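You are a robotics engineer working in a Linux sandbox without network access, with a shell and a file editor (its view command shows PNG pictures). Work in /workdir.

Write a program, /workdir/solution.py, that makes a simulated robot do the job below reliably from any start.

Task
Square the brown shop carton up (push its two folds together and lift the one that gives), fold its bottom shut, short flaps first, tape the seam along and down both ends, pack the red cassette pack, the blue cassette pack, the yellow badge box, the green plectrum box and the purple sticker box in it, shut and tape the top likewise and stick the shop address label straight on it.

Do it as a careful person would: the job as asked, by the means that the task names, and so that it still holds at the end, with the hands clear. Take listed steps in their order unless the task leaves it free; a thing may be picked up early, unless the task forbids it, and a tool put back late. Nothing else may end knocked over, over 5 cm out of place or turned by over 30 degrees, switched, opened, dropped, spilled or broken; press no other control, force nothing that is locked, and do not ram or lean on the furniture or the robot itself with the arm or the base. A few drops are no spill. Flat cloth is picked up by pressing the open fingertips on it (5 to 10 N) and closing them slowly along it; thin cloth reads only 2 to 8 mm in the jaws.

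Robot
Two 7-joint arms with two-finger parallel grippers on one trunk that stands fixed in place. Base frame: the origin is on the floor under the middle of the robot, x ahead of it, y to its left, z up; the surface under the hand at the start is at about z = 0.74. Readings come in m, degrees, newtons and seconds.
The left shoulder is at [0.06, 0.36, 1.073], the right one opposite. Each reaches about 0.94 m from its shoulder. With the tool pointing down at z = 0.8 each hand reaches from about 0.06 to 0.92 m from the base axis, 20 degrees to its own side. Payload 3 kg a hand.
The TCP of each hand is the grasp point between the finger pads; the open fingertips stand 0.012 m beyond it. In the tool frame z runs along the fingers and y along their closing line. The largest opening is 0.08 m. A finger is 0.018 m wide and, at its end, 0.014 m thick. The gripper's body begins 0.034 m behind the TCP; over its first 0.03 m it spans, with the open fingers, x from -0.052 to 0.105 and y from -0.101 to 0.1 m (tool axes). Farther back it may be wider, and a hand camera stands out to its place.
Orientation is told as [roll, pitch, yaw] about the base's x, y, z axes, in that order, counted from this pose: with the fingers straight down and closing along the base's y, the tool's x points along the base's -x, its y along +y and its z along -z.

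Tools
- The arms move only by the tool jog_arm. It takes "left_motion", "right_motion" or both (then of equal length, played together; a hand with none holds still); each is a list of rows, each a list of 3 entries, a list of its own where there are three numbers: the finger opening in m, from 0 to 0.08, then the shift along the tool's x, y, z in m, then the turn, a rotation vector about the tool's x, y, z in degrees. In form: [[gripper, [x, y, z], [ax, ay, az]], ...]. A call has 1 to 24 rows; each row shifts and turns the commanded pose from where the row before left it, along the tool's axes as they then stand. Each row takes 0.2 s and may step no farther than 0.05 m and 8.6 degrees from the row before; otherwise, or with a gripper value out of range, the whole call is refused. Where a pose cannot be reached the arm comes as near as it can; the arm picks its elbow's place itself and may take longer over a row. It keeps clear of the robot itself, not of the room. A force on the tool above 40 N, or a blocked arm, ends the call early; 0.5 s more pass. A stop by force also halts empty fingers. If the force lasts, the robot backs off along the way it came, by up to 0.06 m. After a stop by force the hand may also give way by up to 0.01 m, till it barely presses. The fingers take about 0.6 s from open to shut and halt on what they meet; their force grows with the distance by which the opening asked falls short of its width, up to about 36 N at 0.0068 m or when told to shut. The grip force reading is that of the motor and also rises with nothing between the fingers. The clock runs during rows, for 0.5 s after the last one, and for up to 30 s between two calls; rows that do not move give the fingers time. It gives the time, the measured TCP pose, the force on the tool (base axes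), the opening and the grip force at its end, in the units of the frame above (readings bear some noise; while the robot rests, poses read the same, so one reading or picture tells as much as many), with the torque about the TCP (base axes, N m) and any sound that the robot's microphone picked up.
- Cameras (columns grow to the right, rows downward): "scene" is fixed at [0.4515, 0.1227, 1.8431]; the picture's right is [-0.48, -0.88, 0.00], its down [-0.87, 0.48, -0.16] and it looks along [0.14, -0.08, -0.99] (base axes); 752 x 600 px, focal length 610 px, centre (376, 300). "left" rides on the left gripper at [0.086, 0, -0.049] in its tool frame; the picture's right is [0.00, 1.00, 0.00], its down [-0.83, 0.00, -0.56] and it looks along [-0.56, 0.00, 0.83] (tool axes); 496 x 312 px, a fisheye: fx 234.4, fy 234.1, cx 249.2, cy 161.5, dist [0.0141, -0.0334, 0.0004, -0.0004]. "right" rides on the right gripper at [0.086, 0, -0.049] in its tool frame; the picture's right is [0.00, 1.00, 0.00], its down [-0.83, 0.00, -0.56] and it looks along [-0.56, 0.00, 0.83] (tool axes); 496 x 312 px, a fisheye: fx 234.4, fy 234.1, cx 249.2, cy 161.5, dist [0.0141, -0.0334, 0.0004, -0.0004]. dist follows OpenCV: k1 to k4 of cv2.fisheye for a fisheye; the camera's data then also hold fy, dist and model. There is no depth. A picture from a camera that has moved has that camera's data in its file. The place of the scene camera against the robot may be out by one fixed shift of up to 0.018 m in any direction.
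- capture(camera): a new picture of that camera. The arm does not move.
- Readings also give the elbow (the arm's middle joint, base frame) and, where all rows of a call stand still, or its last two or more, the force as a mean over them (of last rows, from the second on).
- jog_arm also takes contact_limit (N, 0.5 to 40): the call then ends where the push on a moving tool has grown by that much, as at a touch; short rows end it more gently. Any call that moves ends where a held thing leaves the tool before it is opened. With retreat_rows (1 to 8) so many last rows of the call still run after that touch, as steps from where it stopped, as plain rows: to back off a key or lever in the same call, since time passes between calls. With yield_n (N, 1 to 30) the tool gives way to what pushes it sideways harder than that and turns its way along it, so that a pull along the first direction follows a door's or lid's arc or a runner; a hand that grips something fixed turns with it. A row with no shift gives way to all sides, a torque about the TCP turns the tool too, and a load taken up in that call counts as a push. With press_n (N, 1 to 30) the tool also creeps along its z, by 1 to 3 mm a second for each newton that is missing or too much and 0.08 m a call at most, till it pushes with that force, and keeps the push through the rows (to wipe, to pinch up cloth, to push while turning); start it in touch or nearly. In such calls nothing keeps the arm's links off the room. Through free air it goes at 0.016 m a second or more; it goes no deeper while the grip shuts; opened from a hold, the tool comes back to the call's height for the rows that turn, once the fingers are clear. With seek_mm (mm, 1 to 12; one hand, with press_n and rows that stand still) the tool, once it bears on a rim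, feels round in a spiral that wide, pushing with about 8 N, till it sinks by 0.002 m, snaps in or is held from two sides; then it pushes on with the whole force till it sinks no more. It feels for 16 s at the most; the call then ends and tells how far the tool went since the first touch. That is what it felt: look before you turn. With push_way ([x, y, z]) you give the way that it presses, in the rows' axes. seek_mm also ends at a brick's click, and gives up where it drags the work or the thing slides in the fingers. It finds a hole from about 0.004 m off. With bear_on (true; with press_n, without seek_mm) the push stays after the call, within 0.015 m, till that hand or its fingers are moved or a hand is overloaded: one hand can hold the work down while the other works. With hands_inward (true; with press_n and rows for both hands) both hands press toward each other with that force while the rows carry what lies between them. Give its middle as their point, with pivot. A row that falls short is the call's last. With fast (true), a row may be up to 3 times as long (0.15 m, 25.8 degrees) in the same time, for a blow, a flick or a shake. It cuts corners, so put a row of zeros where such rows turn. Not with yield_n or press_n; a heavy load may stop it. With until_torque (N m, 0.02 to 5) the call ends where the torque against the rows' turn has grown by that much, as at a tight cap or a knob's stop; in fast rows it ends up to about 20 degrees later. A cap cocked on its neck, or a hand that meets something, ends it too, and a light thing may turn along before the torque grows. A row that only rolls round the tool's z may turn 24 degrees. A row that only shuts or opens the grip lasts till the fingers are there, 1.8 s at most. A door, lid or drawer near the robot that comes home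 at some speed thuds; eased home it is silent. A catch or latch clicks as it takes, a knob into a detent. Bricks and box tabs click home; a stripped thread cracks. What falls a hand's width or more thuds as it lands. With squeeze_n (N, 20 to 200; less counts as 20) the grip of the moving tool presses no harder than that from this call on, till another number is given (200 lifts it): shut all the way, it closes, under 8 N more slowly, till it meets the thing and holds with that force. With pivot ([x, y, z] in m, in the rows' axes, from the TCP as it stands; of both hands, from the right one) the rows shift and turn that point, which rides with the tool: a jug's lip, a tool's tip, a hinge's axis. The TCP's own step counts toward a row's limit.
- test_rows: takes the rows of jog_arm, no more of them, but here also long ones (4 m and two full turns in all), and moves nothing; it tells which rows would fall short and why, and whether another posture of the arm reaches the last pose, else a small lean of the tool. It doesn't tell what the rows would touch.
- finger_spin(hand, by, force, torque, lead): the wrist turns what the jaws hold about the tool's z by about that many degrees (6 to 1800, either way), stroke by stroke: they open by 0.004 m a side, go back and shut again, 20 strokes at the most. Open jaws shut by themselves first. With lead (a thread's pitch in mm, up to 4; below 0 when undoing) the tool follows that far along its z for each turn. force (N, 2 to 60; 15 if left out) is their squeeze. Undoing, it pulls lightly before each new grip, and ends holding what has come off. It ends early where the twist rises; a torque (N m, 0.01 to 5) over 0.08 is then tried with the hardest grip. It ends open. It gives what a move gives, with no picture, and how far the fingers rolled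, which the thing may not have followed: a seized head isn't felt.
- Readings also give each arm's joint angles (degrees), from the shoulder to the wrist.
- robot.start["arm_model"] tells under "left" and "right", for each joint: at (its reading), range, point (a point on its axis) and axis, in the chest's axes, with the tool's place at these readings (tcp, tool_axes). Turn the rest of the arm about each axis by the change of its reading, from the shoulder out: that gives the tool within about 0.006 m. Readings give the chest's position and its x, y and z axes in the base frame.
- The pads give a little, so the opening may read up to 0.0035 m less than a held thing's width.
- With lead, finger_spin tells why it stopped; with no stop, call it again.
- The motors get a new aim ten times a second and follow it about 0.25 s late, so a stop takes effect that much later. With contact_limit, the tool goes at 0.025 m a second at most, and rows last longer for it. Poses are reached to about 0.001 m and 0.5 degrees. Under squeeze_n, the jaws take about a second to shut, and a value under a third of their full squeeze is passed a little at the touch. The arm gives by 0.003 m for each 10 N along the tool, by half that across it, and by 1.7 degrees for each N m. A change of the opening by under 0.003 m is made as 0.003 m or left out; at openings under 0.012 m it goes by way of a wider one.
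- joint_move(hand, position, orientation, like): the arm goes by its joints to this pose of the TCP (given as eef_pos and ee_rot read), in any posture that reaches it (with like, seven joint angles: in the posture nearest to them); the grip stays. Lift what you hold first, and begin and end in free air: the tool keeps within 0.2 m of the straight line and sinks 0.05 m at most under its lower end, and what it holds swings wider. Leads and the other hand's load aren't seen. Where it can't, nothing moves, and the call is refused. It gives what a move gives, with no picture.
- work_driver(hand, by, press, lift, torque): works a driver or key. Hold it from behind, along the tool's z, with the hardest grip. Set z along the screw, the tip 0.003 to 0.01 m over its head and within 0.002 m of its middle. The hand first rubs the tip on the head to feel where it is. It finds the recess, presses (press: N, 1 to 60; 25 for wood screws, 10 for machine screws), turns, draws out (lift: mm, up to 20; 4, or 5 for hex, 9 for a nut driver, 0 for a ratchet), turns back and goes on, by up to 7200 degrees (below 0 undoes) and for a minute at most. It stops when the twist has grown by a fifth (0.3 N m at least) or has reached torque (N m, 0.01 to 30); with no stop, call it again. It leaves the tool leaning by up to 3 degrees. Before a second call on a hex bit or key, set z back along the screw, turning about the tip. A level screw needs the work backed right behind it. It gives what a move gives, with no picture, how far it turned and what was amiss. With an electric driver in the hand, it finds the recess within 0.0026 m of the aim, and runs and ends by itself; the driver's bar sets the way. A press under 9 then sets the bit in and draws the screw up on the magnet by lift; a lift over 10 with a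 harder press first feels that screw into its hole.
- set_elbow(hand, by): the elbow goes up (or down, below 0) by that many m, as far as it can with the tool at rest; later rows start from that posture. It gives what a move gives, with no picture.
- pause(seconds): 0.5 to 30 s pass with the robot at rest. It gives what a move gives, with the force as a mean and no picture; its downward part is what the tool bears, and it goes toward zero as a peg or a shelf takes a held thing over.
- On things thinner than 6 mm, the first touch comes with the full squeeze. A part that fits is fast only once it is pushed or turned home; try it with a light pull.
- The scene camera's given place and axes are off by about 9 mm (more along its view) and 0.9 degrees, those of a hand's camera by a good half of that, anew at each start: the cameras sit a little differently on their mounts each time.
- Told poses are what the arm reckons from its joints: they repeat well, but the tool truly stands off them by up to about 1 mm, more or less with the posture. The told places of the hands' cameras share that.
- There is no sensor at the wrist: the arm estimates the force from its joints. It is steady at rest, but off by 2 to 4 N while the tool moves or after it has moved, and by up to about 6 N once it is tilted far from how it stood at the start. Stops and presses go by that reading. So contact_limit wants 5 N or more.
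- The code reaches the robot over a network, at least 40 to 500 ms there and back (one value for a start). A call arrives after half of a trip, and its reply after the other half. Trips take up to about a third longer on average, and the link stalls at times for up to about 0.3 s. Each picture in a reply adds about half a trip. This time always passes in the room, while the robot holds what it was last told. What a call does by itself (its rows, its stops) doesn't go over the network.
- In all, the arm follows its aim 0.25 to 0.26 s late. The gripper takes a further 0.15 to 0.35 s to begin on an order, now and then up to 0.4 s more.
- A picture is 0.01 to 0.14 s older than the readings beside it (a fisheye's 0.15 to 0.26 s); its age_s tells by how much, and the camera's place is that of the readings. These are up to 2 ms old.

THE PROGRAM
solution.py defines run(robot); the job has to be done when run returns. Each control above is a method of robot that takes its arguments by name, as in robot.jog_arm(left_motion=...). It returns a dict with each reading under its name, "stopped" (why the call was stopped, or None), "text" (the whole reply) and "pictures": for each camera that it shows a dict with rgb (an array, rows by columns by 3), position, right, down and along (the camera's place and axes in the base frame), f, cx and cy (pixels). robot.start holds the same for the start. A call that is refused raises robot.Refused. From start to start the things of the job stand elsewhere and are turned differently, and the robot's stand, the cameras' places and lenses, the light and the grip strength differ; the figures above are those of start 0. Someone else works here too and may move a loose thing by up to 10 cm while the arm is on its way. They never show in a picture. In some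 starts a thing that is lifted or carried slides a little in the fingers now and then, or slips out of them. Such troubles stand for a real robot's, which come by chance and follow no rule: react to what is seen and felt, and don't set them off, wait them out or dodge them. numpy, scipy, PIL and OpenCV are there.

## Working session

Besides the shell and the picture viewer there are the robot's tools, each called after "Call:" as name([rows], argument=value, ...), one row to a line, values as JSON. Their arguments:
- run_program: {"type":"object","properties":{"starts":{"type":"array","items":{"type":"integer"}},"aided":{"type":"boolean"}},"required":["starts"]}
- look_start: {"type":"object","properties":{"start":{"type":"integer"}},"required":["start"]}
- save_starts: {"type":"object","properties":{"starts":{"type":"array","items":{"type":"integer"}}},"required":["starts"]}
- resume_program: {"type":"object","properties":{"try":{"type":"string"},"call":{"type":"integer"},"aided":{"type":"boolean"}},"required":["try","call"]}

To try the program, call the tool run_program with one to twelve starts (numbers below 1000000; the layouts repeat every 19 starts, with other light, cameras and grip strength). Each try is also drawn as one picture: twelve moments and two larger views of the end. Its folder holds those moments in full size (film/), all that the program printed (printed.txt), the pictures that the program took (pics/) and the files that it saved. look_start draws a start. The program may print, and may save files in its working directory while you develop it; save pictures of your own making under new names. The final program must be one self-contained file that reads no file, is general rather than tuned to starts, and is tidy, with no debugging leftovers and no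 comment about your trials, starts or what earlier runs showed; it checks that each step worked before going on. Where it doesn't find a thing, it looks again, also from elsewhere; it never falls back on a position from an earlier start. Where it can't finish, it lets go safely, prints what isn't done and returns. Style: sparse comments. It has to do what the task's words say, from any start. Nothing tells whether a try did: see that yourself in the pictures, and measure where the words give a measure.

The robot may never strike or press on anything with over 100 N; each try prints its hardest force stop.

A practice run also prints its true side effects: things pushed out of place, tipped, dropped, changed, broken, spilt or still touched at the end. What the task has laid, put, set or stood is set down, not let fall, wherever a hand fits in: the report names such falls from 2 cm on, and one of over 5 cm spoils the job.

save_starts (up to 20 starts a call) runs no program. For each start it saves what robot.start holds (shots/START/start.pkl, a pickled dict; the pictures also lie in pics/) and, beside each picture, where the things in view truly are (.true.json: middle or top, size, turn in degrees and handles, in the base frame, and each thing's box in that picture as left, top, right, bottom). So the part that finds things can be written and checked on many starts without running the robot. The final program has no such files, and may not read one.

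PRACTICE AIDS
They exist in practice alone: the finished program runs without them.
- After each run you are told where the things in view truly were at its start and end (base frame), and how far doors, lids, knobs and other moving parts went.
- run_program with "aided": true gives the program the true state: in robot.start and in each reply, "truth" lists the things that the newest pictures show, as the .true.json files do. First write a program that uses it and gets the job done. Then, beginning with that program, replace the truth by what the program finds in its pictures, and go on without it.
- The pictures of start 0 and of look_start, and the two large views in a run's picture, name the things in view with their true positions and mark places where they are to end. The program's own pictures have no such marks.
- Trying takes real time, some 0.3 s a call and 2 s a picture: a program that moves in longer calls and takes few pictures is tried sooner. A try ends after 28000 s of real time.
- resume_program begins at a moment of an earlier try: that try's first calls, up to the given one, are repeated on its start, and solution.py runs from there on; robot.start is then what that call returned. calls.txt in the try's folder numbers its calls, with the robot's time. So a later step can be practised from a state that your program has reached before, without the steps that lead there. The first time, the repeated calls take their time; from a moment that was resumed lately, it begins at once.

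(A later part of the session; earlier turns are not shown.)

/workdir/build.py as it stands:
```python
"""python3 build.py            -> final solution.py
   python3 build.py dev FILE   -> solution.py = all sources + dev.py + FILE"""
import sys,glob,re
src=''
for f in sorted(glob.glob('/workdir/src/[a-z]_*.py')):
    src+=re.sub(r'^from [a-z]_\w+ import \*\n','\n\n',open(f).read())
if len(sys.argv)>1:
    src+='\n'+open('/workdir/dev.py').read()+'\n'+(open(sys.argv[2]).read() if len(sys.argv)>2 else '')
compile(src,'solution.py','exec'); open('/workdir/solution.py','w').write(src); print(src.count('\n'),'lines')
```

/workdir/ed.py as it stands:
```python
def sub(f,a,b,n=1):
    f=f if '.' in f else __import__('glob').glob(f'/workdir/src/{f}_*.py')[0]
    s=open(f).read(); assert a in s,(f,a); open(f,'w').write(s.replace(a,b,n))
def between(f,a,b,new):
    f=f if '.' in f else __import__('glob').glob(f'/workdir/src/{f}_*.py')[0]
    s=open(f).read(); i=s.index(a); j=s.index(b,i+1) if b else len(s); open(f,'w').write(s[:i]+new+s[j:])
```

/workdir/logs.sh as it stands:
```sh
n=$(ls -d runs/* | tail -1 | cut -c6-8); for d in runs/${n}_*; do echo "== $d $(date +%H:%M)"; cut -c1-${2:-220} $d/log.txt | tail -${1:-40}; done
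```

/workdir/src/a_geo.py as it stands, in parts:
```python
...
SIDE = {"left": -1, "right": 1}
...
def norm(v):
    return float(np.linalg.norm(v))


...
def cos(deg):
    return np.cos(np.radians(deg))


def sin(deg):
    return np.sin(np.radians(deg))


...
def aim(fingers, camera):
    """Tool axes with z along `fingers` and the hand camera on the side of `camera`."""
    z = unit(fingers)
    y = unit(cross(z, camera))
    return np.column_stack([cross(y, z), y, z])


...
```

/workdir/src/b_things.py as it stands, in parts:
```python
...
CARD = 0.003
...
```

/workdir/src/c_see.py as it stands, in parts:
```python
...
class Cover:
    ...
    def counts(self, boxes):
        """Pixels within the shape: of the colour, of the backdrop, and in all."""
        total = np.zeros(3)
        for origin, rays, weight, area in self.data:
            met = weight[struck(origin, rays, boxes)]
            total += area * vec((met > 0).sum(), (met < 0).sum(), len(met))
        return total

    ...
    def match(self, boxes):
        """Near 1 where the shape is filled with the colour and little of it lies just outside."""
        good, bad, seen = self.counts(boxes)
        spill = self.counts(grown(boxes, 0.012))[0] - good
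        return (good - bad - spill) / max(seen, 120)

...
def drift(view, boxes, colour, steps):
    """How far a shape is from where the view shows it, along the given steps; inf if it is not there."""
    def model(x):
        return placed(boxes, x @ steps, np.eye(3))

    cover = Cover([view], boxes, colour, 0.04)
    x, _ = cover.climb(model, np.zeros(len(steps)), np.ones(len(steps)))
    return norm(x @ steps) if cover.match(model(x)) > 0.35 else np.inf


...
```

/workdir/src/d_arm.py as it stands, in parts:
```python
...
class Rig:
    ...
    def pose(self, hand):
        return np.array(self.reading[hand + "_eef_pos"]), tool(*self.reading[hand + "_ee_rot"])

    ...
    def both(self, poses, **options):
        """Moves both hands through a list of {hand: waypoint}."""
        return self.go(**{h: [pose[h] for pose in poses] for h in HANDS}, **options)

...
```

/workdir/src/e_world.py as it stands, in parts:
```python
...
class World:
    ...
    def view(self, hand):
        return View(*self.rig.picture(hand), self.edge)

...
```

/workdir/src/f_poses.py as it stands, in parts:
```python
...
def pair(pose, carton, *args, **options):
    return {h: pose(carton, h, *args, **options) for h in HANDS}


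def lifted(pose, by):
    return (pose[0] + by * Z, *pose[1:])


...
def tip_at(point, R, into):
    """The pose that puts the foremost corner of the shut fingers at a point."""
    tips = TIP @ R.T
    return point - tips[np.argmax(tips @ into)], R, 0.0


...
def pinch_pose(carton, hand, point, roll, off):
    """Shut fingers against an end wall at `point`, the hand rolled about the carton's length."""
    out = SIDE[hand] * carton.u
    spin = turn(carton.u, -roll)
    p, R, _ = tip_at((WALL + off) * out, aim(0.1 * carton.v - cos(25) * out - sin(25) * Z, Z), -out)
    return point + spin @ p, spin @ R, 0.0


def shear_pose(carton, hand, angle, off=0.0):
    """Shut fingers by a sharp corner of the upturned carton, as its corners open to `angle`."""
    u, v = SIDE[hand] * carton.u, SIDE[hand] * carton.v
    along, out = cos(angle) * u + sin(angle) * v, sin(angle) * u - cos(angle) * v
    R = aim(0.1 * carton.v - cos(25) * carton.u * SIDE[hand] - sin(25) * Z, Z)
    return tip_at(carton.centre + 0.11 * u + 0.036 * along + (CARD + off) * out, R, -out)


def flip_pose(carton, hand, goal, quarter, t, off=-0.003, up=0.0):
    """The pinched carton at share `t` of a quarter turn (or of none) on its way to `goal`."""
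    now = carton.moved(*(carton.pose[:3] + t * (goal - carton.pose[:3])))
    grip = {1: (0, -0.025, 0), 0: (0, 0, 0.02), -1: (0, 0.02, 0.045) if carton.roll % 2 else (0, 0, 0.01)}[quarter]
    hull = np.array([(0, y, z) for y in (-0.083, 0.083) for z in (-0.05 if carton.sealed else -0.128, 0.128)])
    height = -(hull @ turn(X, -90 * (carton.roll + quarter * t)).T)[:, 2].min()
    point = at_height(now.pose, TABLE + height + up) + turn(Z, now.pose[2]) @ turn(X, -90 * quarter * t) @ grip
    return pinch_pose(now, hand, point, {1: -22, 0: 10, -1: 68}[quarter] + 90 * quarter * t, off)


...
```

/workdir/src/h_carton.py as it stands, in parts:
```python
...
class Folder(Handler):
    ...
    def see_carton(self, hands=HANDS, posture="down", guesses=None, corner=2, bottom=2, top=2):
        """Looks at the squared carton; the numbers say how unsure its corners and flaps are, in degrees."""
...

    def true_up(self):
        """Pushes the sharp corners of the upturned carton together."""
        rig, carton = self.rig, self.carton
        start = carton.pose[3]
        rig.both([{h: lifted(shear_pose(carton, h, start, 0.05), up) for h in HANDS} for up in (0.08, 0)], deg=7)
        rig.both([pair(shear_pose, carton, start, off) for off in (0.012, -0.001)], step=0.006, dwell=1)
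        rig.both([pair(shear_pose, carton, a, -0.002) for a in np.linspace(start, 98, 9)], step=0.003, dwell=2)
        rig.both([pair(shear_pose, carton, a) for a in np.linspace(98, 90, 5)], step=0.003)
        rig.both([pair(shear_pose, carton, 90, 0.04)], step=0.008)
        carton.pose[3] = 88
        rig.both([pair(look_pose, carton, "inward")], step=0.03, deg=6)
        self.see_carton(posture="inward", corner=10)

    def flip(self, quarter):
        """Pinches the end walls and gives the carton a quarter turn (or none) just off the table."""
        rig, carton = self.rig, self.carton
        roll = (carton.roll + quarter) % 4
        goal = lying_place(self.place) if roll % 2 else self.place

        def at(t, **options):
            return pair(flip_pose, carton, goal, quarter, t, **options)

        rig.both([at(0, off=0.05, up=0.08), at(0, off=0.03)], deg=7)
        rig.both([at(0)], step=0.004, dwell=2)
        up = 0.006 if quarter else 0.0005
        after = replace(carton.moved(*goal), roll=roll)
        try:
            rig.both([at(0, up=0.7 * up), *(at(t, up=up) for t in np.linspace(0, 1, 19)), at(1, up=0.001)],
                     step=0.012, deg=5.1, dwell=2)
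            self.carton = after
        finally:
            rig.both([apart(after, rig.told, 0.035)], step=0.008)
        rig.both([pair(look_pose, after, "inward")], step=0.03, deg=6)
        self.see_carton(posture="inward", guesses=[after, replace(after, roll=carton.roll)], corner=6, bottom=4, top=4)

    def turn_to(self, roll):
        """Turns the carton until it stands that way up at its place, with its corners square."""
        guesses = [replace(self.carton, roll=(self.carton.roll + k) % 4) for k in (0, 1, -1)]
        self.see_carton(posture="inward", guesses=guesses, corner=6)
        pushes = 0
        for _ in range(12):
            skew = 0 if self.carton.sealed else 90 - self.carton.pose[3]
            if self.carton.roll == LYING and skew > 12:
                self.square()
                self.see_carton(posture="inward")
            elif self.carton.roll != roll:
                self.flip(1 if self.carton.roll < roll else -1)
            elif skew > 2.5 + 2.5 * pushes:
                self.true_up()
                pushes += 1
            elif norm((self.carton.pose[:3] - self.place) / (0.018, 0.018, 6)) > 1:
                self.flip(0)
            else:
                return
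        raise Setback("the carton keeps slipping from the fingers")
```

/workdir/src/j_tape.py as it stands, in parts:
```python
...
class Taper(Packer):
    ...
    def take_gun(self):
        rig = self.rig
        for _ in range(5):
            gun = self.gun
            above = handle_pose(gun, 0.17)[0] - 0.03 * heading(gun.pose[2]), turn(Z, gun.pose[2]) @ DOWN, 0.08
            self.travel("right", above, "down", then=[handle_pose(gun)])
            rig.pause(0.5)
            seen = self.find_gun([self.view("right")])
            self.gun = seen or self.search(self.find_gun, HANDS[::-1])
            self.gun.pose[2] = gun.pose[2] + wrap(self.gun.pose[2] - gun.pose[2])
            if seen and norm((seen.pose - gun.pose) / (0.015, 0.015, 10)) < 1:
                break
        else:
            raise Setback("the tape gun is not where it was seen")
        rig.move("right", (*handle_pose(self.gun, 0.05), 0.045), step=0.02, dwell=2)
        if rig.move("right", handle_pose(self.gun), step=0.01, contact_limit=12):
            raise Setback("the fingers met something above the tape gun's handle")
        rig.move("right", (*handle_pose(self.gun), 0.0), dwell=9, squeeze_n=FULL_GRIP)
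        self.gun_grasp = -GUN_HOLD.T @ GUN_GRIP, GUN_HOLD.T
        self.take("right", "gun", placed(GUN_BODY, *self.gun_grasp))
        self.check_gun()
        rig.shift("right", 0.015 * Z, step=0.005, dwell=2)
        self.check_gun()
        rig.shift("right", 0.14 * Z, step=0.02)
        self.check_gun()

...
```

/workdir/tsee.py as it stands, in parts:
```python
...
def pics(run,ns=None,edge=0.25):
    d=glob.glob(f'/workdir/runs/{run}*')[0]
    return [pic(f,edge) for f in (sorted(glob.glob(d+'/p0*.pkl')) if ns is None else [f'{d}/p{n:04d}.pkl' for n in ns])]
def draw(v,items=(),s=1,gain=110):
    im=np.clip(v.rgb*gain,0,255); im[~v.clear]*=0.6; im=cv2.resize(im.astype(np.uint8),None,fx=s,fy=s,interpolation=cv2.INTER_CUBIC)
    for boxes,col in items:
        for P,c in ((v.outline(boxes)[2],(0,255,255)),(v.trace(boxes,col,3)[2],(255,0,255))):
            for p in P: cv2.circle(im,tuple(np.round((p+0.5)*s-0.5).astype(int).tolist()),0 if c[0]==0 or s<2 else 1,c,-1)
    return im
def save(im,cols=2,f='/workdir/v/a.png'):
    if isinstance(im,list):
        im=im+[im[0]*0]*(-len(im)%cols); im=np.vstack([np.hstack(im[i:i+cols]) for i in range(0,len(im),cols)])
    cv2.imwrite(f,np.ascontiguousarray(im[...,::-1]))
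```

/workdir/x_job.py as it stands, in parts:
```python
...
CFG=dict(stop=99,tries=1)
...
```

```bash
cd /workdir; sed -n 312,356p src/c_see.py; cat dry.py tsee.py; nproc; free -g | head -2
```

```text
            if match > best_match and allowed(thing):
                best, best_match = thing, match
    if best:
        best.pose, _ = snap(best.boxes, best.pose, best.pose, vec(0.005, 0.005, 5), views, colour)
    return best, best_match


def table_edge(views):
    """The x of the table's near edge."""
    xs, ys = np.arange(0.1, 0.55, 0.004), np.arange(-0.7, 0.48, 0.02)
    grid = np.dstack([*np.meshgrid(xs, ys), np.full((len(ys), len(xs)), TABLE)])
    starts = []
    for view in views:
        pixels = view.project(grid)
        bare = cv2.erode((view.sample(view.mask("table"), pixels) > 0.5).astype(np.uint8), np.ones((1, 9)), anchor=(0, 0))
        floor = view.sample(view.mask("floor"), pixels) > 0.5
        starts += [xs[i] for i, row in zip(bare.argmax(1), floor) if i > 4 and row[i - 4]]
    votes = [(np.abs(np.array(starts) - x) < 0.009).sum() for x in xs]
    if max(votes) < 8:
        raise Setback("the table's edge is not in view")
    first = next(x for x, count in zip(xs, votes) if count > 0.5 * max(votes))
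    return float(np.median([x for x in starts if abs(x - first) < 0.02]))


def wall_line(view):
    """The y at which the floor meets the wall on the left."""
    xs, ys = np.arange(-0.3, 0.4, 0.02), np.arange(0.45, 0.8, 0.005)
    pixels = view.project(np.dstack([*np.meshgrid(xs, ys), np.zeros((len(ys), len(xs)))]))
    floor = view.sample(view.mask("floor"), pixels) > 0.5
    ends = [ys[np.argmin(np.r_[line[:-1], False])] for line in floor.T if line[:5].all()]
    return float(np.median(ends)) if ends else 0.55


def calibrate(sightings, lenses):
    """Fits both camera mounts together with things seen from several sides: (thing, colour, views)."""
    x = np.concatenate([lens.mount for lens in lenses] + [thing.pose[:3] for thing, _, _ in sightings])
    sigma = np.concatenate([MOUNT_SIGMA] * 2 + [vec(0.02, 0.02, 10)] * len(sightings))
    prior = np.r_[np.zeros(12), x[12:]]
    for reach, scale in ((7, 6), (5, 3), (3, 1.5), (3, 1.0)):
        traces = [[v.trace(thing.boxes(), colour, reach) for v in views] for thing, colour, views in sightings]

        def residual(p):
            out = []
            for (thing, _, views), traced, pose in zip(sightings, traces, p[12:].reshape(-1, 3)):
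                boxes = thing.boxes(np.r_[pose, thing.pose[3:]])
"""kinematic dry run: python3 dry.py [layouts] [-v]"""
import sys,traceback,copy; sys.path.insert(0,'/workdir')
import os; os.environ['OMP_NUM_THREADS']=os.environ['OPENBLAS_NUM_THREADS']='1'
from tsee import *
import g_items,i_flaps,j_tape
class Fake:
    class Refused(Exception): pass
    def __init__(s,st):
        s.start=st; s.A={h:Arm(st,h) for h in HANDS}; s.q={h:np.array(st[h+'_joint angles'],float) for h in HANDS}; s.w={h:.08 for h in HANDS}; s.n=0; s.notes={}
        s.cmd={h:s.A[h].forward(s.q[h])[:2] for h in HANDS}; s.r=s.reply()
    def reply(s):
        r=dict(text='',stopped=None); s.n+=1
        for h in HANDS:
            p,R=s.A[h].forward(s.q[h])[:2]
            r.update({h+'_eef_pos':p,h+'_ee_rot':Rotation.from_matrix(R@DOWN).as_euler('xyz',degrees=True),h+'_force':np.zeros(3),h+'_width':s.w[h],h+'_joint angles':s.q[h].copy()})
        return r
    def note(s,what,v,lim):
        if v<lim:
            fr=[f.name for f in traceback.extract_stack() if '/src/' in f.filename and f.name not in('call','play','go','move','both','shift','fingers','<lambda>')]
            k=what+'@'+'>'.join(fr[-2:] if fr[-1]!='travel' else [x for x in fr if x!='travel'][-1:]+['T']); s.notes[k]=min(v,s.notes.get(k,9e9))
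    def check(s,hs):
        j=s.job; sh={h:s.A[h].shape(s.q[h],max(s.w[h],0)) for h in HANDS}
        if os.environ.get('V') and gap(*sh.values())<-.005:
            N='slab bump cam wrist f f f f upper elbow fore plate link7'.split(); g,a,b=min((gap(sh['left'][[a]],sh['right'][[b]]),a,b) for a in range(13) for b in range(13))
            print(s.n,[f'{f.name}:{f.lineno}' for f in traceback.extract_stack() if '/src/' in f.filename and 'd_arm' not in f.filename][-1],f'{g*1e3:.0f} L{N[a]} R{N[b]}',s.q['left'].round(),s.q['right'].round())
        s.note('arms',gap(*sh.values())*1e3,5); s.note('wall',(j.rig.wall-corners(sh['left'])[:,1].max())*1e3,15)
        for h in hs:
            s.note('slack'+h[0]+str(np.argmin(np.minimum(s.q[h]-s.A[h].low,s.A[h].high-s.q[h]))+1),s.A[h].slack(s.q[h]),3)
            s.note('feeder',gap(sh[h],j.fixtures()[2:3])*1e3,2)
            if j.gun and not any(f.name in('take_gun','return_gun') for f in traceback.extract_stack()) and not j.gun_grasp: s.note('gun',gap(sh[h],replace(j.gun,shape=GUN_BODY).boxes())*1e3,2)
            if not any(f.name in('pick','set_down','pack') for f in traceback.extract_stack()):
                for c,t in j.items.items(): s.note(c,gap(sh[h],t.boxes())*1e3,2)
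        if j.gun_grasp and any(f.name=='run_tape' for f in traceback.extract_stack()):
            g=placed(j.rig.load['right'],*s.A['right'].forward(s.q['right'])[:2]); s.note('gunleft',gap(g,sh['left'])*1e3,0); s.note('gunthings',gap(g,j.obstacles('gun','carton'))*1e3,3)
    def jog_arm(s,**k):
        hs=[h for h in HANDS if h+'_motion' in k]; n=len(k[hs[0]+'_motion'])
        for i in range(n):
            for h in hs:
                w,d,t=k[h+'_motion'][i]; p,R=s.cmd[h]
                if norm(d)>.05 or norm(t)>8.6 or not 0<=w<=.08: raise s.Refused(str((w,d,t)))
                s.cmd[h]=p+R@d,R@spun(t); s.w[h]=w; s.q[h]=s.A[h].follow([s.cmd[h]],s.q[h])[-1]
            if i%4==3 or i==n-1: s.check(hs)
        return s.reply()
    def joint_move(s,hand,position,orientation,like):
        s.cmd[hand]=np.array(position),tool(*orientation); q0=s.q[hand]; q1=s.A[hand].follow([s.cmd[hand]],np.array(like))[-1]
        for t in (.33,.66,1): s.q[hand]=q0+(q1-q0)*t; s.check([hand])
        return s.reply()
    def pause(s,seconds): return s.reply()
class Dry(Job):
    def survey(s): s.over_flat_carton()
    def view(s,*a): return None
    def over_flat_carton(s):
        s.rig.picture=lambda *a:None
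        for index in (0,1): s.rig.go(**{h:s.lookout(h,index) for h in HANDS})
        Job.over_flat_carton(s)
    def fit_carton(s,views,guesses,slack):
        s.carton=replace(guesses[0],pose=guesses[0].pose.copy())
        if s.carton.pose[3]>20: s.carton.pose[3]=90
    def refind(s,c,v=()): return s.items[c]
    def update_items(s,v): pass
    def find_gun(s,v): return s.gun
    def find_label(s,v): return s.label
    def check_hold(s): pass
    def check_gun(s): pass
    def holds(s,*a): return True
    def bear_on(s,*a): return 0
    def see_flaps(s,e,*a,**k):
        s.carton.flaps[:]=e
        return Job.see_flaps(s,e,*a,**k)
if os.path.exists('/workdir/dry_extra.py'): exec(open('/workdir/dry_extra.py').read())
g_items.drift=i_flaps.drift=j_tape.drift=lambda *a:0
def one(k):
    L=copy.deepcopy(unp('/workdir/layouts2.pkl')[k]); st=pickle.load(open(f'/workdir/shots/{k}/start.pkl','rb')); f=Fake(st); j=Dry(f); f.job=j; j.rig.reading=f.r; j.rig.told=dict(f.cmd)
    j.rig.wall=L.pop('wall'); j.__dict__.update(L); j.rig.heard=lambda x:x=='rip'; t0=time.time(); o=''
    j.carton.pose[:2]+=0.08*j.carton.u[:2]
    j.bare=L.get('bare',(GRID[...,0]>j.edge)&(GRID[...,1]<j.rig.wall-.12)&(GRID[...,0]<.8))
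    for i,(name,step) in enumerate(j.steps()):
        if i>int(os.environ.get('STOP',99)): break
        try: step()
        except Exception as e:
            o=f' !! [{i}] {e!r} '+'>'.join(f'{t.name}:{t.lineno}' for t in traceback.extract_tb(e.__traceback__)[1:]); break
    return f"{k} {j.place} s{j.slide} n{f.n} {time.time()-t0:.0f}s{o} "+' '.join(f'{a}={b:.0f}' for a,b in f.notes.items())
if __name__=='__main__':
    from multiprocessing import Pool
    ks=[int(a) for a in sys.argv[1:]] or range(19)
    for r in Pool(min(len(ks),os.cpu_count())).imap(one,ks): print(r[:int(os.environ.get('W',420))],flush=True)
import sys,pickle,time,glob; sys.path.insert(0,'/workdir/src')
import importlib,os
_m=importlib.import_module(os.path.basename(sorted(glob.glob('/workdir/src/[a-z]_*.py'))[-1])[:-3]); globals().update({k:v for k,v in _m.__dict__.items() if not k.startswith('__')})
np.set_printoptions(linewidth=200,suppress=True,precision=3)
class _U(pickle.Unpickler):
    def find_class(s,m,n): return globals()[n] if 'run_path' in m or m in('__main__','sol') else super().find_class(m,n)
def unp(f): return _U(open(f,'rb')).load()
def pic(f,edge=0.25):
    d=unp(f); L=Lens(d['pic']); L.mount=d['mount']; L.grey=d['grey']; v=View(d['pic'],L,d['body'],edge); v.T=d['T']; v.hand=d['hand']; return v
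def pics(run,ns=None,edge=0.25):
    d=glob.glob(f'/workdir/runs/{run}*')[0]
    return [pic(f,edge) for f in (sorted(glob.glob(d+'/p0*.pkl')) if ns is None else [f'{d}/p{n:04d}.pkl' for n in ns])]
def draw(v,items=(),s=1,gain=110):
    im=np.clip(v.rgb*gain,0,255); im[~v.clear]*=0.6; im=cv2.resize(im.astype(np.uint8),None,fx=s,fy=s,interpolation=cv2.INTER_CUBIC)
    for boxes,col in items:
        for P,c in ((v.outline(boxes)[2],(0,255,255)),(v.trace(boxes,col,3)[2],(255,0,255))):
            for p in P: cv2.circle(im,tuple(np.round((p+0.5)*s-0.5).astype(int).tolist()),0 if c[0]==0 or s<2 else 1,c,-1)
    return im
def save(im,cols=2,f='/workdir/v/a.png'):
    if isinstance(im,list):
        im=im+[im[0]*0]*(-len(im)%cols); im=np.vstack([np.hstack(im[i:i+cols]) for i in range(0,len(im),cols)])
    cv2.imwrite(f,np.ascontiguousarray(im[...,::-1]))
2
               total        used        free      shared  buff/cache   available
Mem:               3           0           3           0           0           3
```

```bash
cd /workdir; python3 - <<'E'
from ed import *
sub('f',"aim(0.1 * carton.v - cos(25) * out - sin(25) * Z, Z), -out)","aim(0.25 * carton.v - cos(25) * out - sin(25) * Z, Z), -out)")
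between('f',"def shear_pose","def flip_pose",'''def shear_pose(carton, hand, angle, sharp, off=0.0):
    """Shut fingers by a corner of the upturned carton, which opens to `angle`; `sharp` picks the diagonal."""
    u, v = SIDE[hand] * carton.u, SIDE[hand] * carton.v
    along, out = cos(angle) * u + sin(angle) * v, sin(angle) * u - cos(angle) * v
    R = aim(0.25 * carton.v - cos(25) * u - sin(25) * Z, Z)
    return tip_at(carton.centre + 0.11 * u + sharp * 0.036 * along + (CARD + off) * out, R, -out)


''')
between('h',"    def true_up","    def flip(",'''    def true_up(self):
        """Pushes the sharp corners of the upturned carton together."""
        rig, carton = self.rig, self.carton
        start = carton.pose[3]
        sharp = np.sign(90 - start)

        def at(angle, off):
            return pair(shear_pose, carton, angle, sharp, off)

        rig.both([{h: lifted(pose, up) for h, pose in at(start, 0.05).items()} for up in (0.08, 0)], deg=7)
        rig.both([at(start, off) for off in (0.012, -0.001)], step=0.006, dwell=1)
        rig.both([at(angle, -0.002) for angle in np.linspace(start, 90 + 2 * sharp, 9)], step=0.003, dwell=2)
        rig.both([at(90, 0), at(90, 0.04)], step=0.006)
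        carton.pose[3] = 90
        rig.both([pair(look_pose, carton, "inward")], step=0.03, deg=6)
        self.see_carton(posture="inward", corner=10)

''')
sub('h',"elif skew > 2.5 + 2.5 * pushes:","elif abs(skew) > 5 + 2 * pushes:")
sub('c',"    return norm(x @ steps) if cover.match(model(x)) > 0.35 else np.inf","    good, bad, seen = cover.counts(model(x))\n    return norm(x @ steps) if good > max(1.5 * bad, 0.2 * seen, 40) else np.inf")
sub('j','        self.view("right")\n','')
E
cat > cfg.py <<'E'
CFG.update(stop=99,tries=2)
E
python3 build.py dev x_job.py
```

```text
2240 lines
```

Call:
run_program(starts=[1,2], aided=true)

```text
start 1: the program ran to its end; ended at 925 s after 469 calls; force stops 0; side effects: none; picture: runs/105_start1/film.png
truly, at the start (base frame, m): brown shop carton middle [0.45, -0.009, 0.742], turned -59.0 degrees; red cassette pack middle [0.579, 0.213, 0.775], turned -7.0 degrees; brown shop carton inside top [0.414, -0.031, 0.823], turned -59.0 degrees; blue cassette pack middle [0.419, 0.218, 0.775], turned 87.0 degrees; yellow badge box middle [0.735, -0.008, 0.757], turned -152.0 degrees; green plectrum box middle [0.434, 0.377, 0.753], turned 168.0 degrees; purple sticker box middle [0.787, -0.199, 0.755], turned -92.0 degrees; shop address label middle [0.738, 0.177, 0.815], turned -106.0 degrees; brown shop carton right wall middle [0.548, -0.172, 0.745], turned to 2.0 degrees (shut 90.0, open 0.0); brown shop carton back wall middle [0.533, -0.146, 0.751], turned to 178.0 degrees (shut 90.0, open 0.0); brown shop carton right bottom flap middle [0.475, -0.216, 0.745], turned to -0.0 degrees (shut 90.0, open 0.0); brown shop carton right top flap middle [0.621, -0.128, 0.745], turned to -0.0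 degrees (shut 90.0, open 0.0); brown shop carton back bottom flap middle [0.456, -0.192, 0.751], turned to 0.0 degrees (shut 90.0, open 0.0); brown shop carton back top flap middle [0.609, -0.1, 0.751], turned to 0.0 degrees (shut 90.0, open 0.0); red tape gun middle [0.641, -0.46, 0.769], turned 3.0 degrees; brown shop carton front bottom flap middle [0.374, -0.055, 0.742], turned to 0.0 degrees (shut 90.0, open 0.0)
truly, at the end (base frame, m): brown shop carton middle [0.564, -0.057, 0.79], turned -91.0 degrees; red cassette pack middle [0.48, -0.135, 0.782], turned -1.0 degrees; blue cassette pack middle [0.482, 0.017, 0.782], turned 1.0 degrees; yellow badge box middle [0.514, -0.058, 0.761], turned -2.0 degrees; green plectrum box middle [0.515, -0.06, 0.791], turned 178.0 degrees; purple sticker box middle [0.447, -0.058, 0.773], turned 178.0 degrees; shop address label middle [0.738, 0.177, 0.815], turned -106.0 degrees; brown shop carton left top flap middle [0.484, 0.091, 0.85], turned to -67.0 degrees (shut 90.0, open 0.0); brown shop carton right top flap middle [0.48, -0.207, 0.85], turned to -66.5 degrees (shut 90.0, open 0.0); brown shop carton left wall middle [0.485, 0.054, 0.79], turned to 87.6 degrees (shut 90.0, open 0.0); brown shop carton right wall middle [0.479, -0.17, 0.79], turned to 87.6 degrees (shut 90.0, open 0.0); brown shop carton front top flap middle [0.599, -0.058, 0.86], turned to -57.9 degrees (shut 90.0, open 0.0); brown shop carton back top flap middle [0.366, -0.059, 0.859], turned to -58.5 degrees (shut 90.0, open 0.0); brown shop carton left bottom flap middle [0.486, 0.013, 0.746], turned to 89.8 degrees (shut 90.0, open 0.0); brown shop carton right bottom flap middle [0.479, -0.129, 0.746], turned to 89.8 degrees (shut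 90.0, open 0.0); brown shop carton back wall middle [0.401, -0.059, 0.79], turned to 92.4 degrees (shut 90.0, open 0.0)
truly, parts that move: brown shop carton right wall turns from 90 (shut) to 0 (open) degrees: 2 at the start, 2 to 135 on the way, 87.6 at the end; brown shop carton back wall turns from 90 (shut) to 0 (open) degrees: 178 at the start, 45 to 178 on the way, 92.4 at the end; brown shop carton right bottom flap turns from 90 (shut) to 0 (open) degrees: -0 at the start, -0 to 91.1 on the way, 89.8 at the end; brown shop carton right top flap turns from 90 (shut) to 0 (open) degrees: -0 at the start, -125.3 to -0 on the way, -66.5 at the end; brown shop carton back bottom flap turns from 90 (shut) to 0 (open) degrees: 0 at the start, 0 to 90.3 on the way, 90.1 at the end; brown shop carton back top flap turns from 90 (shut) to 0 (open) degrees: 0 at the start, -110.8 to 1.6 on the way, -58.5 at the end; brown shop carton front bottom flap turns from 90 (shut) to 0 (open) degrees: 0 at the start, 0 to 90.3 on the way, 90.1 at the end; brown shop carton left top flap turns from 90 (shut) to 0 (open) degrees: 0 at the start, -126.3 to 0 on the way, -67 at the end

start 2: the program ran to its end; ended at 1287 s after 605 calls; force stops 1, the hardest at 41 N; side effects: none; picture: runs/105_start2/film.png
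truly, at the start (base frame, m): red cassette pack middle [0.571, 0.247, 0.775], turned 91.0 degrees; brown shop carton inside top [0.581, 0.037, 0.823], turned -115.0 degrees; blue cassette pack middle [0.515, 0.424, 0.775], turned 138.0 degrees; yellow badge box middle [0.667, 0.305, 0.757], turned -167.0 degrees; green plectrum box middle [0.711, 0.411, 0.753], turned -137.0 degrees; purple sticker box middle [0.816, -0.082, 0.755], turned -161.0 degrees; shop address label middle [0.798, 0.208, 0.815], turned -127.0 degrees; brown shop carton back top flap middle [0.633, -0.163, 0.751], turned to 0.0 degrees (shut 90.0, open 0.0); brown shop carton right top flap middle [0.617, -0.189, 0.745], turned to -0.0 degrees (shut 90.0, open 0.0); brown shop carton back wall middle [0.552, -0.126, 0.751], turned to 178.0 degrees (shut 90.0, open 0.0); brown shop carton right wall middle [0.54, -0.153, 0.745], turned to 2.0 degrees (shut 90.0, open 0.0); brown shop carton front top flap middle [0.7, -0.017, 0.742], turned to 0.0 degrees (shut 90.0, open 0.0); brown shop carton left top flap middle [0.709, 0.012, 0.748], turned to 0.0 degrees (shut 90.0, open 0.0); brown shop carton left wall middle [0.632, 0.047, 0.748], turned to 2.0 degrees (shut 90.0, open 0.0); brown shop carton back bottom flap middle [0.471, -0.089, 0.751], turned to 0.0 degrees (shut 90.0, open 0.0); brown shop carton left bottom flap middle [0.554, 0.082, 0.748], turned to 0.0 degrees (shut 90.0, open 0.0)
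truly, at the end (base frame, m): brown shop carton middle [0.595, -0.056, 0.79], turned -91.0 degrees; red cassette pack middle [0.511, -0.136, 0.782], turned -3.0 degrees; brown shop carton inside top [0.513, -0.054, 0.748], turned -91.0 degrees; blue cassette pack middle [0.515, 0.021, 0.782], turned 180.0 degrees; yellow badge box middle [0.548, -0.058, 0.761], turned 179.0 degrees; green plectrum box middle [0.547, -0.058, 0.791], turned 178.0 degrees; purple sticker box middle [0.788, -0.016, 0.755], turned -159.0 degrees; shop address label middle [0.798, 0.208, 0.815], turned -127.0 degrees; brown shop carton left top flap middle [0.515, 0.092, 0.85], turned to -66.8 degrees (shut 90.0, open 0.0); brown shop carton right top flap middle [0.512, -0.206, 0.85], turned to -66.6 degrees (shut 90.0, open 0.0); brown shop carton left wall middle [0.516, 0.055, 0.79], turned to 87.6 degrees (shut 90.0, open 0.0); brown shop carton front top flap middle [0.63, -0.057, 0.858], turned to -60.0 degrees (shut 90.0, open 0.0); label feeder middle [0.818, 0.192, 0.777], turned -127.0 degrees; brown shop carton left bottom flap middle [0.516, 0.014, 0.745], turned to 89.8 degrees (shut 90.0, open 0.0); brown shop carton back top flap middle [0.397, -0.058, 0.859], turned to -58.5 degrees (shut 90.0, open 0.0); brown shop carton right wall middle [0.511, -0.169, 0.79], turned to 87.6 degrees (shut 90.0, open 0.0)
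truly, parts that move: brown shop carton back top flap turns from 90 (shut) to 0 (open) degrees: 0 at the start, -110.4 to 2.5 on the way, -58.5 at the end; brown shop carton right top flap turns from 90 (shut) to 0 (open) degrees: -0 at the start, -125.1 to -0 on the way, -66.6 at the end; brown shop carton back wall turns from 90 (shut) to 0 (open) degrees: 178 at the start, 45 to 178 on the way, 92.4 at the end; brown shop carton right wall turns from 90 (shut) to 0 (open) degrees: 2 at the start, 2 to 135 on the way, 87.6 at the end; brown shop carton front top flap turns from 90 (shut) to 0 (open) degrees: 0 at the start, -110 to 1.2 on the way, -60 at the end; brown shop carton left top flap turns from 90 (shut) to 0 (open) degrees: 0 at the start, -125.7 to 0 on the way, -66.8 at the end; brown shop carton left wall turns from 90 (shut) to 0 (open) degrees: 2 at the start, 2 to 135 on the way, 87.6 at the end; brown shop carton back bottom flap turns from 90 (shut) to 0 (open) degrees: 0 at the start, -3.2 to 90.3 on the way, 90.1 at the end
while backing off: the right hand fell short
while backing off: the right hand fell short
while backing off: the right hand fell short
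```

```bash
cd /workdir; ./logs.sh 70 200
```

```text
== runs/105_start1 15:13
  bend_corners[87] n91 
  open_up n91 
  fit n101 m0.99 r1 0.455 -0.067 -90.2 w86 0 0 0 0 -1 0 -1 0 | err -1,-0,1,0.2 86 b 0 0 0 0? t 0 0 0 0?
  bend_corners[np.float64(85.9046358524474)] n112 
  fit n119 m0.99 r1 0.456 -0.062 -90.2 w88 1 0 0 0 0 1 -1 0 | err -1,-0,1,0.4 88 b 0 0 0 0? t 0 0 0 0?
[3] turn it bottom up n120 t228 cpu9
  fit n132 m0.98 r1 0.456 -0.061 -90.1 w88 1 -1 -1 0 0 0 -1 1 | err -0,-1,1,0.3 88 b 0 0 0 0? t 0 0 0 0?
  fit n142 m0.90 r2 0.486 -0.059 -89.8 w88 0 0 0 0 -1 0 1 0 | err 0,-1,1,0.1 87 b 0 0 0 0 t 0 0 0? 0?
  flip[1] n142 
[4] fold its bottom shut n143 t271 cpu10
  fit n156 m0.97 r2 0.486 -0.060 -90.1 w87 1 0 0 0 0 0 2 2 | err -1,-0,1,0.3 87 b 0 0 0 0 t 0 0 0? 0?
  fit n199 m0.98 r2 0.483 -0.068 -87.4 w88 99 91 49 49 0 0 2 3 | err -1,-0,1,0.2 88 b 89 89 50 50 t -0? 0 1? -2?
  fold_flaps n199 
[5] tape its bottom n200 t385 cpu11
  find_gun n204 red:1,0,0
  take_gun n209 
  fit n212 m0.98 r2 0.483 -0.069 -87.7 w88 99 92 49 49 -1 0 2 3 | err -2,-1,1,0.5 88 b 89 89? 50 50 t -0 0? 1? -2?
  pinch_seam n216 
  bear_on[5, 10] n222 0.0000 F[ 1.6 -1.6  7.1] ['heard: rip', 'heard: rip, rip']
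  bear_on[4.5, 8.5] n235 0.0000 F[ 0.8  8.  -0.3] ['heard: rip, rip, rip, rip', 'heard: rip, rip, rip, rip', 'heard: rip']
  run_tape n244 whole True ['heard: snap']
  return_gun n255 
  fit n264 m0.96 r2 0.483 -0.070 -87.3 w88 90 90 89 90 0 1 3 2 | err -1,-0,1,0.3 88 b 90 90 90 90 t -0 0 2? -2?
[6] turn it upright n265 t534 cpu13
  fit n277 m0.98 r2 0.484 -0.069 -87.1 w88 90 90 90 90 0 0 2 2 | err -0,-1,1,0.2 88 b 90 90 90 90 t -0 0 2? -2?
  fit n287 m0.98 r1 0.452 -0.060 -89.8 w87 90 90 90 90 0 0 1 1 | err -0,-1,1,0.3 88 b 90 90 90 90? t -0 0 2 -2?
  flip[-1] n287 
  fit n297 m0.90 r0 0.483 -0.058 -89.8 w87 90 90 90 90 1 3 1 2 | err -0,-1,0,-0.2 88 b 90 90 90? 90? t -0 0 1 1
  flip[-1] n297 
[7] spread its top flaps n298 t598 cpu14
  bend_flaps[False, -1, np.float64(-2.7186574006814155), 125, 60] n307 
  bend_flaps[True, -1, np.float64(-1.8103891572031812), 110, 45] n314 
  fit n321 m0.91 r0 0.483 -0.059 -91.7 w88 90 90 90 90 -67 -66 -58 -57 | err -1,-1,0,0.1 88 b 90 90 90? 90? t -67 -67 -59 -58
[8] pack the red cassette pack n322 t657 cpu15
  refind['red'] n327 red:3,2,0 [0.59  0.351 0.048]
  drift n330 red 0.0013 m0.81
  pick['red'] n333 left 180 0 0 0.29 w0.0510
  fit n339 m0.98 r0 0.485 -0.058 -91.5 w88 90 90 90 90 -67 -64 -60 -58 | err 0,-3,0,-0.0 88 b 90? 90 90? 90? t -67 -67 -59 -58
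  pack['red'] n346 
[9] pack the blue cassette pack n347 t704 cpu15
  refind['blue'] n350 blue:3,2,-0 [ 0.549  0.451 -0.264]
  drift n353 blue 0.0000 m0.73
  pick['blue'] n356 left 180 0 0 0.29 w0.0510
  fit n362 m0.83 r0 0.484 -0.056 -91.6 w88 90 90 90 90 -65 -64 -60 -58 | err 2,-2,0,0.1 88 b 90 90? 90? 90? t -67 -66 -58 -58
  pack['blue'] n369 
[10] pack the yellow badge box n370 t746 cpu16
  refind['yellow'] n385 yellow:1,-4,0 [ 0.736 -0.012 28.202]
  drift n389 yellow 0.0076 m0.33
  pick['yellow'] n392 left 0 0 0 0.29 w0.0454
  fit n399 m0.77 r0 0.484 -0.057 -91.6 w88 90 90 90 90 -67 -65 -60 -59 | err 1,-2,0,0.1 88 b 90? 90? 90? 90 t -67 -66 -58 -58
   STOP 401 stopped in row 13 (left hand): the force on the tool changed by as much as was asked; the commanded pose now lies on the
  pack['yellow'] n406 
[11] pack the green plectrum box n407 t818 cpu17
  refind['green'] n411 green:2,2,-0 [  0.436   0.379 167.665]
  drift n414 green 0.0013 m0.66
  pick['green'] n417 left 0 0 0 0.29 w0.0392
  fit n422 m0.74 r0 0.484 -0.057 -91.6 w88 90 90 90 90 -66 -65 -61 -59 | err 1,-2,0,0.0 88 b 90? 90? 90? 90 t -67 -66 -58 -58
  pack['green'] n429 
[12] pack the purple sticker box n430 t860 cpu17
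  refind['purple'] n436 purple:2,1,-1 [ 0.789 -0.198 87.193]
  drift n439 purple 0.0000 m0.64
  pick['purple'] n442 right 0 0 0 0.29 w0.0432
  fit n450 m0.71 r0 0.483 -0.059 -91.4 w88 90 90 90 90 -64 -63 -61 -57 | err -1,-1,0,-0.1 88 b 90? 90? 90 90? t -67 -66 -58 -58
   STOP 452 stopped in row 13 (right hand): the force on the tool changed by as much as was asked; the commanded pose now lies on th
  pack['purple'] n457 
[13] fold its top shut n458 t912 cpu18
  fit FAILED n464 true [ 0.564 -0.057  0.79 ] yaw -91.0 w 88 b 90 90 90? 90? t -67 -66 -58 -58
  !! n464 Setback('the carton does not look as it should') fold_end:1833>see_flaps:1781>see_carton:1621>_fit2:2178>fit_carton:1050
  fit FAILED n469 true [ 0.564 -0.057  0.79 ] yaw -91.0 w 88 b 90 90 90? 90? t -67 -66 -58 -58
  !! n469 Setback('the carton does not look as it should') fold_end:1833>see_flaps:1781>see_carton:1621>_fit2:2178>fit_carton:1050
== runs/105_start2 15:13
   .223 gap-7 y0.44 R 501 210 1017 F-2,2,-4 q49,34,20,98,-99,79,-103 
  run_tape n225 whole True ['heard: snap']
  return_gun n234 
  fit n242 m0.93 r2 0.526 -0.062 -84.5 w87 90 83 90 90 1 0 2 2 | err -0,1,1,0.3 88 b 90 90 90 90 t 0 -0 1? 1?
[6] turn it upright n243 t526 cpu15
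  fit n255 m0.98 r2 0.525 -0.060 -84.1 w88 90 90 90 90 0 0 1 2 | err 2,1,1,0.0 88 b 90 90 90 90 t 0 -0 1? 1?
  fit n265 m0.98 r1 0.496 -0.059 -90.4 w87 90 90 90 90 0 -1 1 2 | err 2,1,1,0.1 88 b 90 90 90 90? t 0 -0 1 1?
  flip[-1] n265 
  fit n275 m0.87 r0 0.527 -0.058 -89.8 w88 90 90 90 90 0 6 1 2 | err 1,1,0,0.1 88 b 90 90 90? 90? t 0 -0 1 1
  flip[-1] n275 
[7] spread its top flaps n276 t594 cpu16
  bend_flaps[False, -1, np.float64(-5.904517340192546), 125, 60] n285 
  bend_flaps[True, -1, np.float64(-2.089801484260992), 110, 45] n292 
  fit n300 m0.87 r0 0.527 -0.060 -92.2 w88 90 90 90 90 -66 -66 -58 -57 | err -2,-0,0,0.4 88 b 90 90 90? 90? t -67 -67 -59 -59
[8] pack the red cassette pack n301 t658 cpu18
  refind['red'] n306 red:3,1,-1 [0.629 0.511 0.112]
  drift n309 red 0.0000 m0.81
  pick['red'] n312 left 180 0 0 0.29 w0.0510
  fit n318 m0.93 r0 0.530 -0.058 -91.8 w88 90 90 90 90 -64 -63 -58 -56 | err -0,-4,0,0.1 88 b 90? 90 90? 90? t -67 -67 -59 -59
  pack['red'] n325 
[9] pack the blue cassette pack n326 t707 cpu18
  refind['blue'] n329 blue:3,-1,-2 [  0.518   0.423 136.263]
  drift n332 blue 0.0013 m0.76
  pick['blue'] n335 left 0 0 0 0.29 w0.0512
  fit n341 m0.78 r0 0.529 -0.057 -91.6 w88 90 90 90 90 -62 -64 -58 -57 | err 1,-2,0,0.3 88 b 90 90? 90? 90? t -67 -67 -59 -59
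  pack['blue'] n348 
[10] pack the yellow badge box n349 t753 cpu18
  refind['yellow'] n351 yellow:3,2,-1 [ 0.67   0.307 12.144]
  drift n354 yellow 0.0000 m0.86
  pick['yellow'] n357 left 180 0 0 0.29 w0.0451
  fit n363 m0.74 r0 0.529 -0.057 -91.6 w88 90 90 90 90 -63 -64 -58 -58 | err 0,-3,0,0.3 88 b 90? 90? 90? 90 t -67 -67 -59 -59
  pack['yellow'] n370 
[11] pack the green plectrum box n371 t795 cpu19
  refind['green'] n373 green:2,3,-1 [ 0.713  0.414 42.262]
  drift n376 green 0.0000 m0.73
  pick['green'] n379 left 180 0 0 0.29 w0.0391
  fit n382 m0.75 r0 0.530 -0.057 -91.6 w88 90 90 90 90 -63 -63 -58 -58 | err 1,-3,0,0.3 88 b 90? 90? 90? 90 t -67 -67 -59 -59
  pack['green'] n389 
[12] pack the purple sticker box n390 t831 cpu19
  refind['purple'] n396 purple:-3,-0,-1 [ 0.813 -0.082 17.515]
  drift n399 purple inf m-0.63
  refind['purple'] n401 purple:-2,-2,-0 [ 0.786 -0.018 20.525]
  refind['purple'] n414 purple:-0,-2,1 [ 0.788 -0.018 22.388]
  drift n418 purple 0.0084 m0.44
  refind['purple'] n431 purple:0,-3,1 [ 0.788 -0.019 22.442]
  refind['purple'] n436 purple:-3,-1,-1 [ 0.785 -0.017 19.63 ]
  drift n439 purple inf m-0.12
  refind['purple'] n441 purple:-3,0,-2 [ 0.785 -0.016 19.39 ]
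  refind['purple'] n462 purple:-0,-1,-0 [ 0.788 -0.017 20.912]
  astray n465 right d[-68.157 -62.407  50.024] rot26.2 F[0.1 1.4 0.5] q[ 68.  76. -76.  84.  86.  78. 119.] ['ow 7 (row 7: joint 7 at its end (1 is at the shoulder); short by 0.009 m and 2.0 degrees)'
  !! n465 Setback('the right hand fell short') <lambda>:2084>g:2188>pack:1882>g:2188>pick:1388>reach_for:1374>move:872>go:849
  astray n467 right d[ -0.044  -1.52  -40.276] rot0.2 F[ 1.   1.7 -0.2] q[ 70.  78. -83.  85.  89.  85. 119.] ['ow 3 (row 3: joint 7 at its end (1 is at the shoulder); short by 0.01 m and 0.0 degrees)
  astray n469 right d[ -0.127  -0.124 -47.876] rot0.6 F[-0.8  0.3  0.1] q[ 70.  79. -90.  85.  91.  91. 119.] ['ow 2 (row 2: joint 7 at its end (1 is at the shoulder); short by 0.008 m and 0.0 degrees
  astray n471 right d[ -1.318   0.789 -46.073] rot0.1 F[ 0.5  0.4 -0.2] q[ 70.  76. -91.  84.  88.  93. 119.] ['ow 2 (row 2: joint 7 at its end (1 is at the shoulder); short by 0.004 m and 0.0 degrees
  refind['purple'] n491 purple:1,-3,0 [ 0.789 -0.019 21.336]
  drift n495 purple inf m-0.04
  refind['purple'] n497 purple:-3,-1,1 [ 0.785 -0.017 21.558]
  refind['purple'] n511 purple:-0,-1,1 [ 0.788 -0.017 21.772]
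  drift n516 purple inf m-0.14
  refind['purple'] n518 purple:-3,-0,0 [ 0.785 -0.016 21.429]
  refind['purple'] n532 purple:-0,-2,-1 [ 0.788 -0.018 20.395]
  drift n536 purple inf m-0.07
  refind['purple'] n549 purple:0,-2,0 [ 0.788 -0.018 21.469]
  refind['purple'] n565 purple:1,-3,3 [ 0.789 -0.019 24.398]
  drift n570 purple inf m-0.10
  refind['purple'] n572 purple:-3,-1,1 [ 0.785 -0.017 21.8  ]
  refind['purple'] n587 purple:-0,-1,-1 [ 0.788 -0.017 19.876]
  drift n592 purple inf m-0.05
  refind['purple'] n605 purple:-0,-2,-1 [ 0.788 -0.018 19.846]
  !! n605 Setback('the fingers do not get around the purple sticker box') <lambda>:2084>g:2188>pack:1882>g:2188>pick:1391
```

```bash
cd /workdir; head -30 runs/105_start2/log.txt | cut -c1-200; python3 - <<'E'
from tsee import *
vs=pics('105_start1',[463,464]); vs+=pics('105_start2',[439,495,396,418])
save([draw(v) for v in vs],2)
E
```

```text
[0] find the things n0 t0 cpu0
  find_gun n9 red:-1,-2,1?
[1] make room for the carton n20 t32 cpu3
  plan n20 [  0.53  -0.06 -90.  ] slide 0.143 edge 0.422 wall 0.73
  refind['red'] n24 red:0,3,-1 [ 0.571  0.25  89.892]
  drift n27 red 0.0013 m0.82
  pick['red'] n30 left 180 0 0 0.29 w0.0511
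  refind['red'] n40 red:3,1,-1 [0.629 0.511 0.114]
  fit n48 m0.98 r1 0.585 -0.054 -115.0 w2 0 0 0 0 0 0 0 0 | err -1,1,1,0.3 2 b 0 -0 0 0? t 0 -0 0 0?
   STOP 50 stopped in row 6 (right hand): the force on the tool passed its limit at 41 N (the readings are from after the stop); th
   .50 gap62 y0.44 L 622 26 764 F-1,-1,1 q4,50,29,99,-35,40,-64 R 548 -134 765 F-1,-1,2 q20,31,4,128,-6,21,-36 
  !! n50 Setback('stopped in row 6 (right hand): the force on the tool passed its limit at 41 N (the readings are from after the stop); the commanded pose is now the measured one') <lambda>:2077>drag:
  plan n54 [  0.53  -0.06 -90.  ] slide 0.143 edge 0.422 wall 0.73
  fit n59 m0.99 r1 0.585 -0.054 -114.9 w2 0 0 0 0 0 0 0 0 | err -1,-0,1,0.4 2 b 0 -0 0 0? t 0 -0 0 0?
  fit n69 m0.99 r1 0.504 0.001 -90.5 w2 0 0 0 0 0 0 0 0 | err -1,0,1,0.5 2 b 0 -0 0 0? t 0 -0 0 0?
[2] square the carton up n70 t130 cpu9
  fit n76 m0.99 r1 0.504 0.001 -90.5 w2 0 0 0 0 0 0 0 0 | err -1,0,1,0.5 2 b 0 -0 0 0? t 0 -0 0 0?
  feel_table n83 {'left': 0.0008, 'right': 0.0001}
  bend_corners[87] n94 
  open_up n94 
  fit n103 m0.98 r1 0.503 -0.068 -90.9 w86 1 0 0 0 2 0 -1 1 | err -1,0,1,0.7 86 b 0 -0 0 0? t 0 -0 0 0?
[3] turn it bottom up n104 t210 cpu12
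  fit n116 m0.98 r1 0.503 -0.065 -90.8 w86 1 -1 0 0 0 -1 -1 0 | err 2,1,1,0.5 86 b 0 -0 0 0? t 0 -0 0 0?
  fit n126 m0.84 r2 0.530 -0.060 -89.8 w86 -2 5 0 -1 -1 1 0 0 | err 1,1,1,0.3 86 b 0 -0 0 0 t 0 -0 0? 0?
  flip[1] n126 
[4] fold its bottom shut n127 t257 cpu13
  fit n140 m0.95 r2 0.530 -0.061 -90.0 w85 -3 -1 -1 0 1 1 2 2 | err -1,1,1,0.5 86 b 0 -0 0 0 t 0 -0 0? 0?
  fit n183 m0.97 r2 0.526 -0.060 -85.0 w87 93 99 49 93 2 0 2 3 | err -0,1,1,0.4 88 b 89 89 50 50 t 0 -0? 1? 1?
  fold_flaps n183 
[5] tape its bottom n184 t378 cpu14
```

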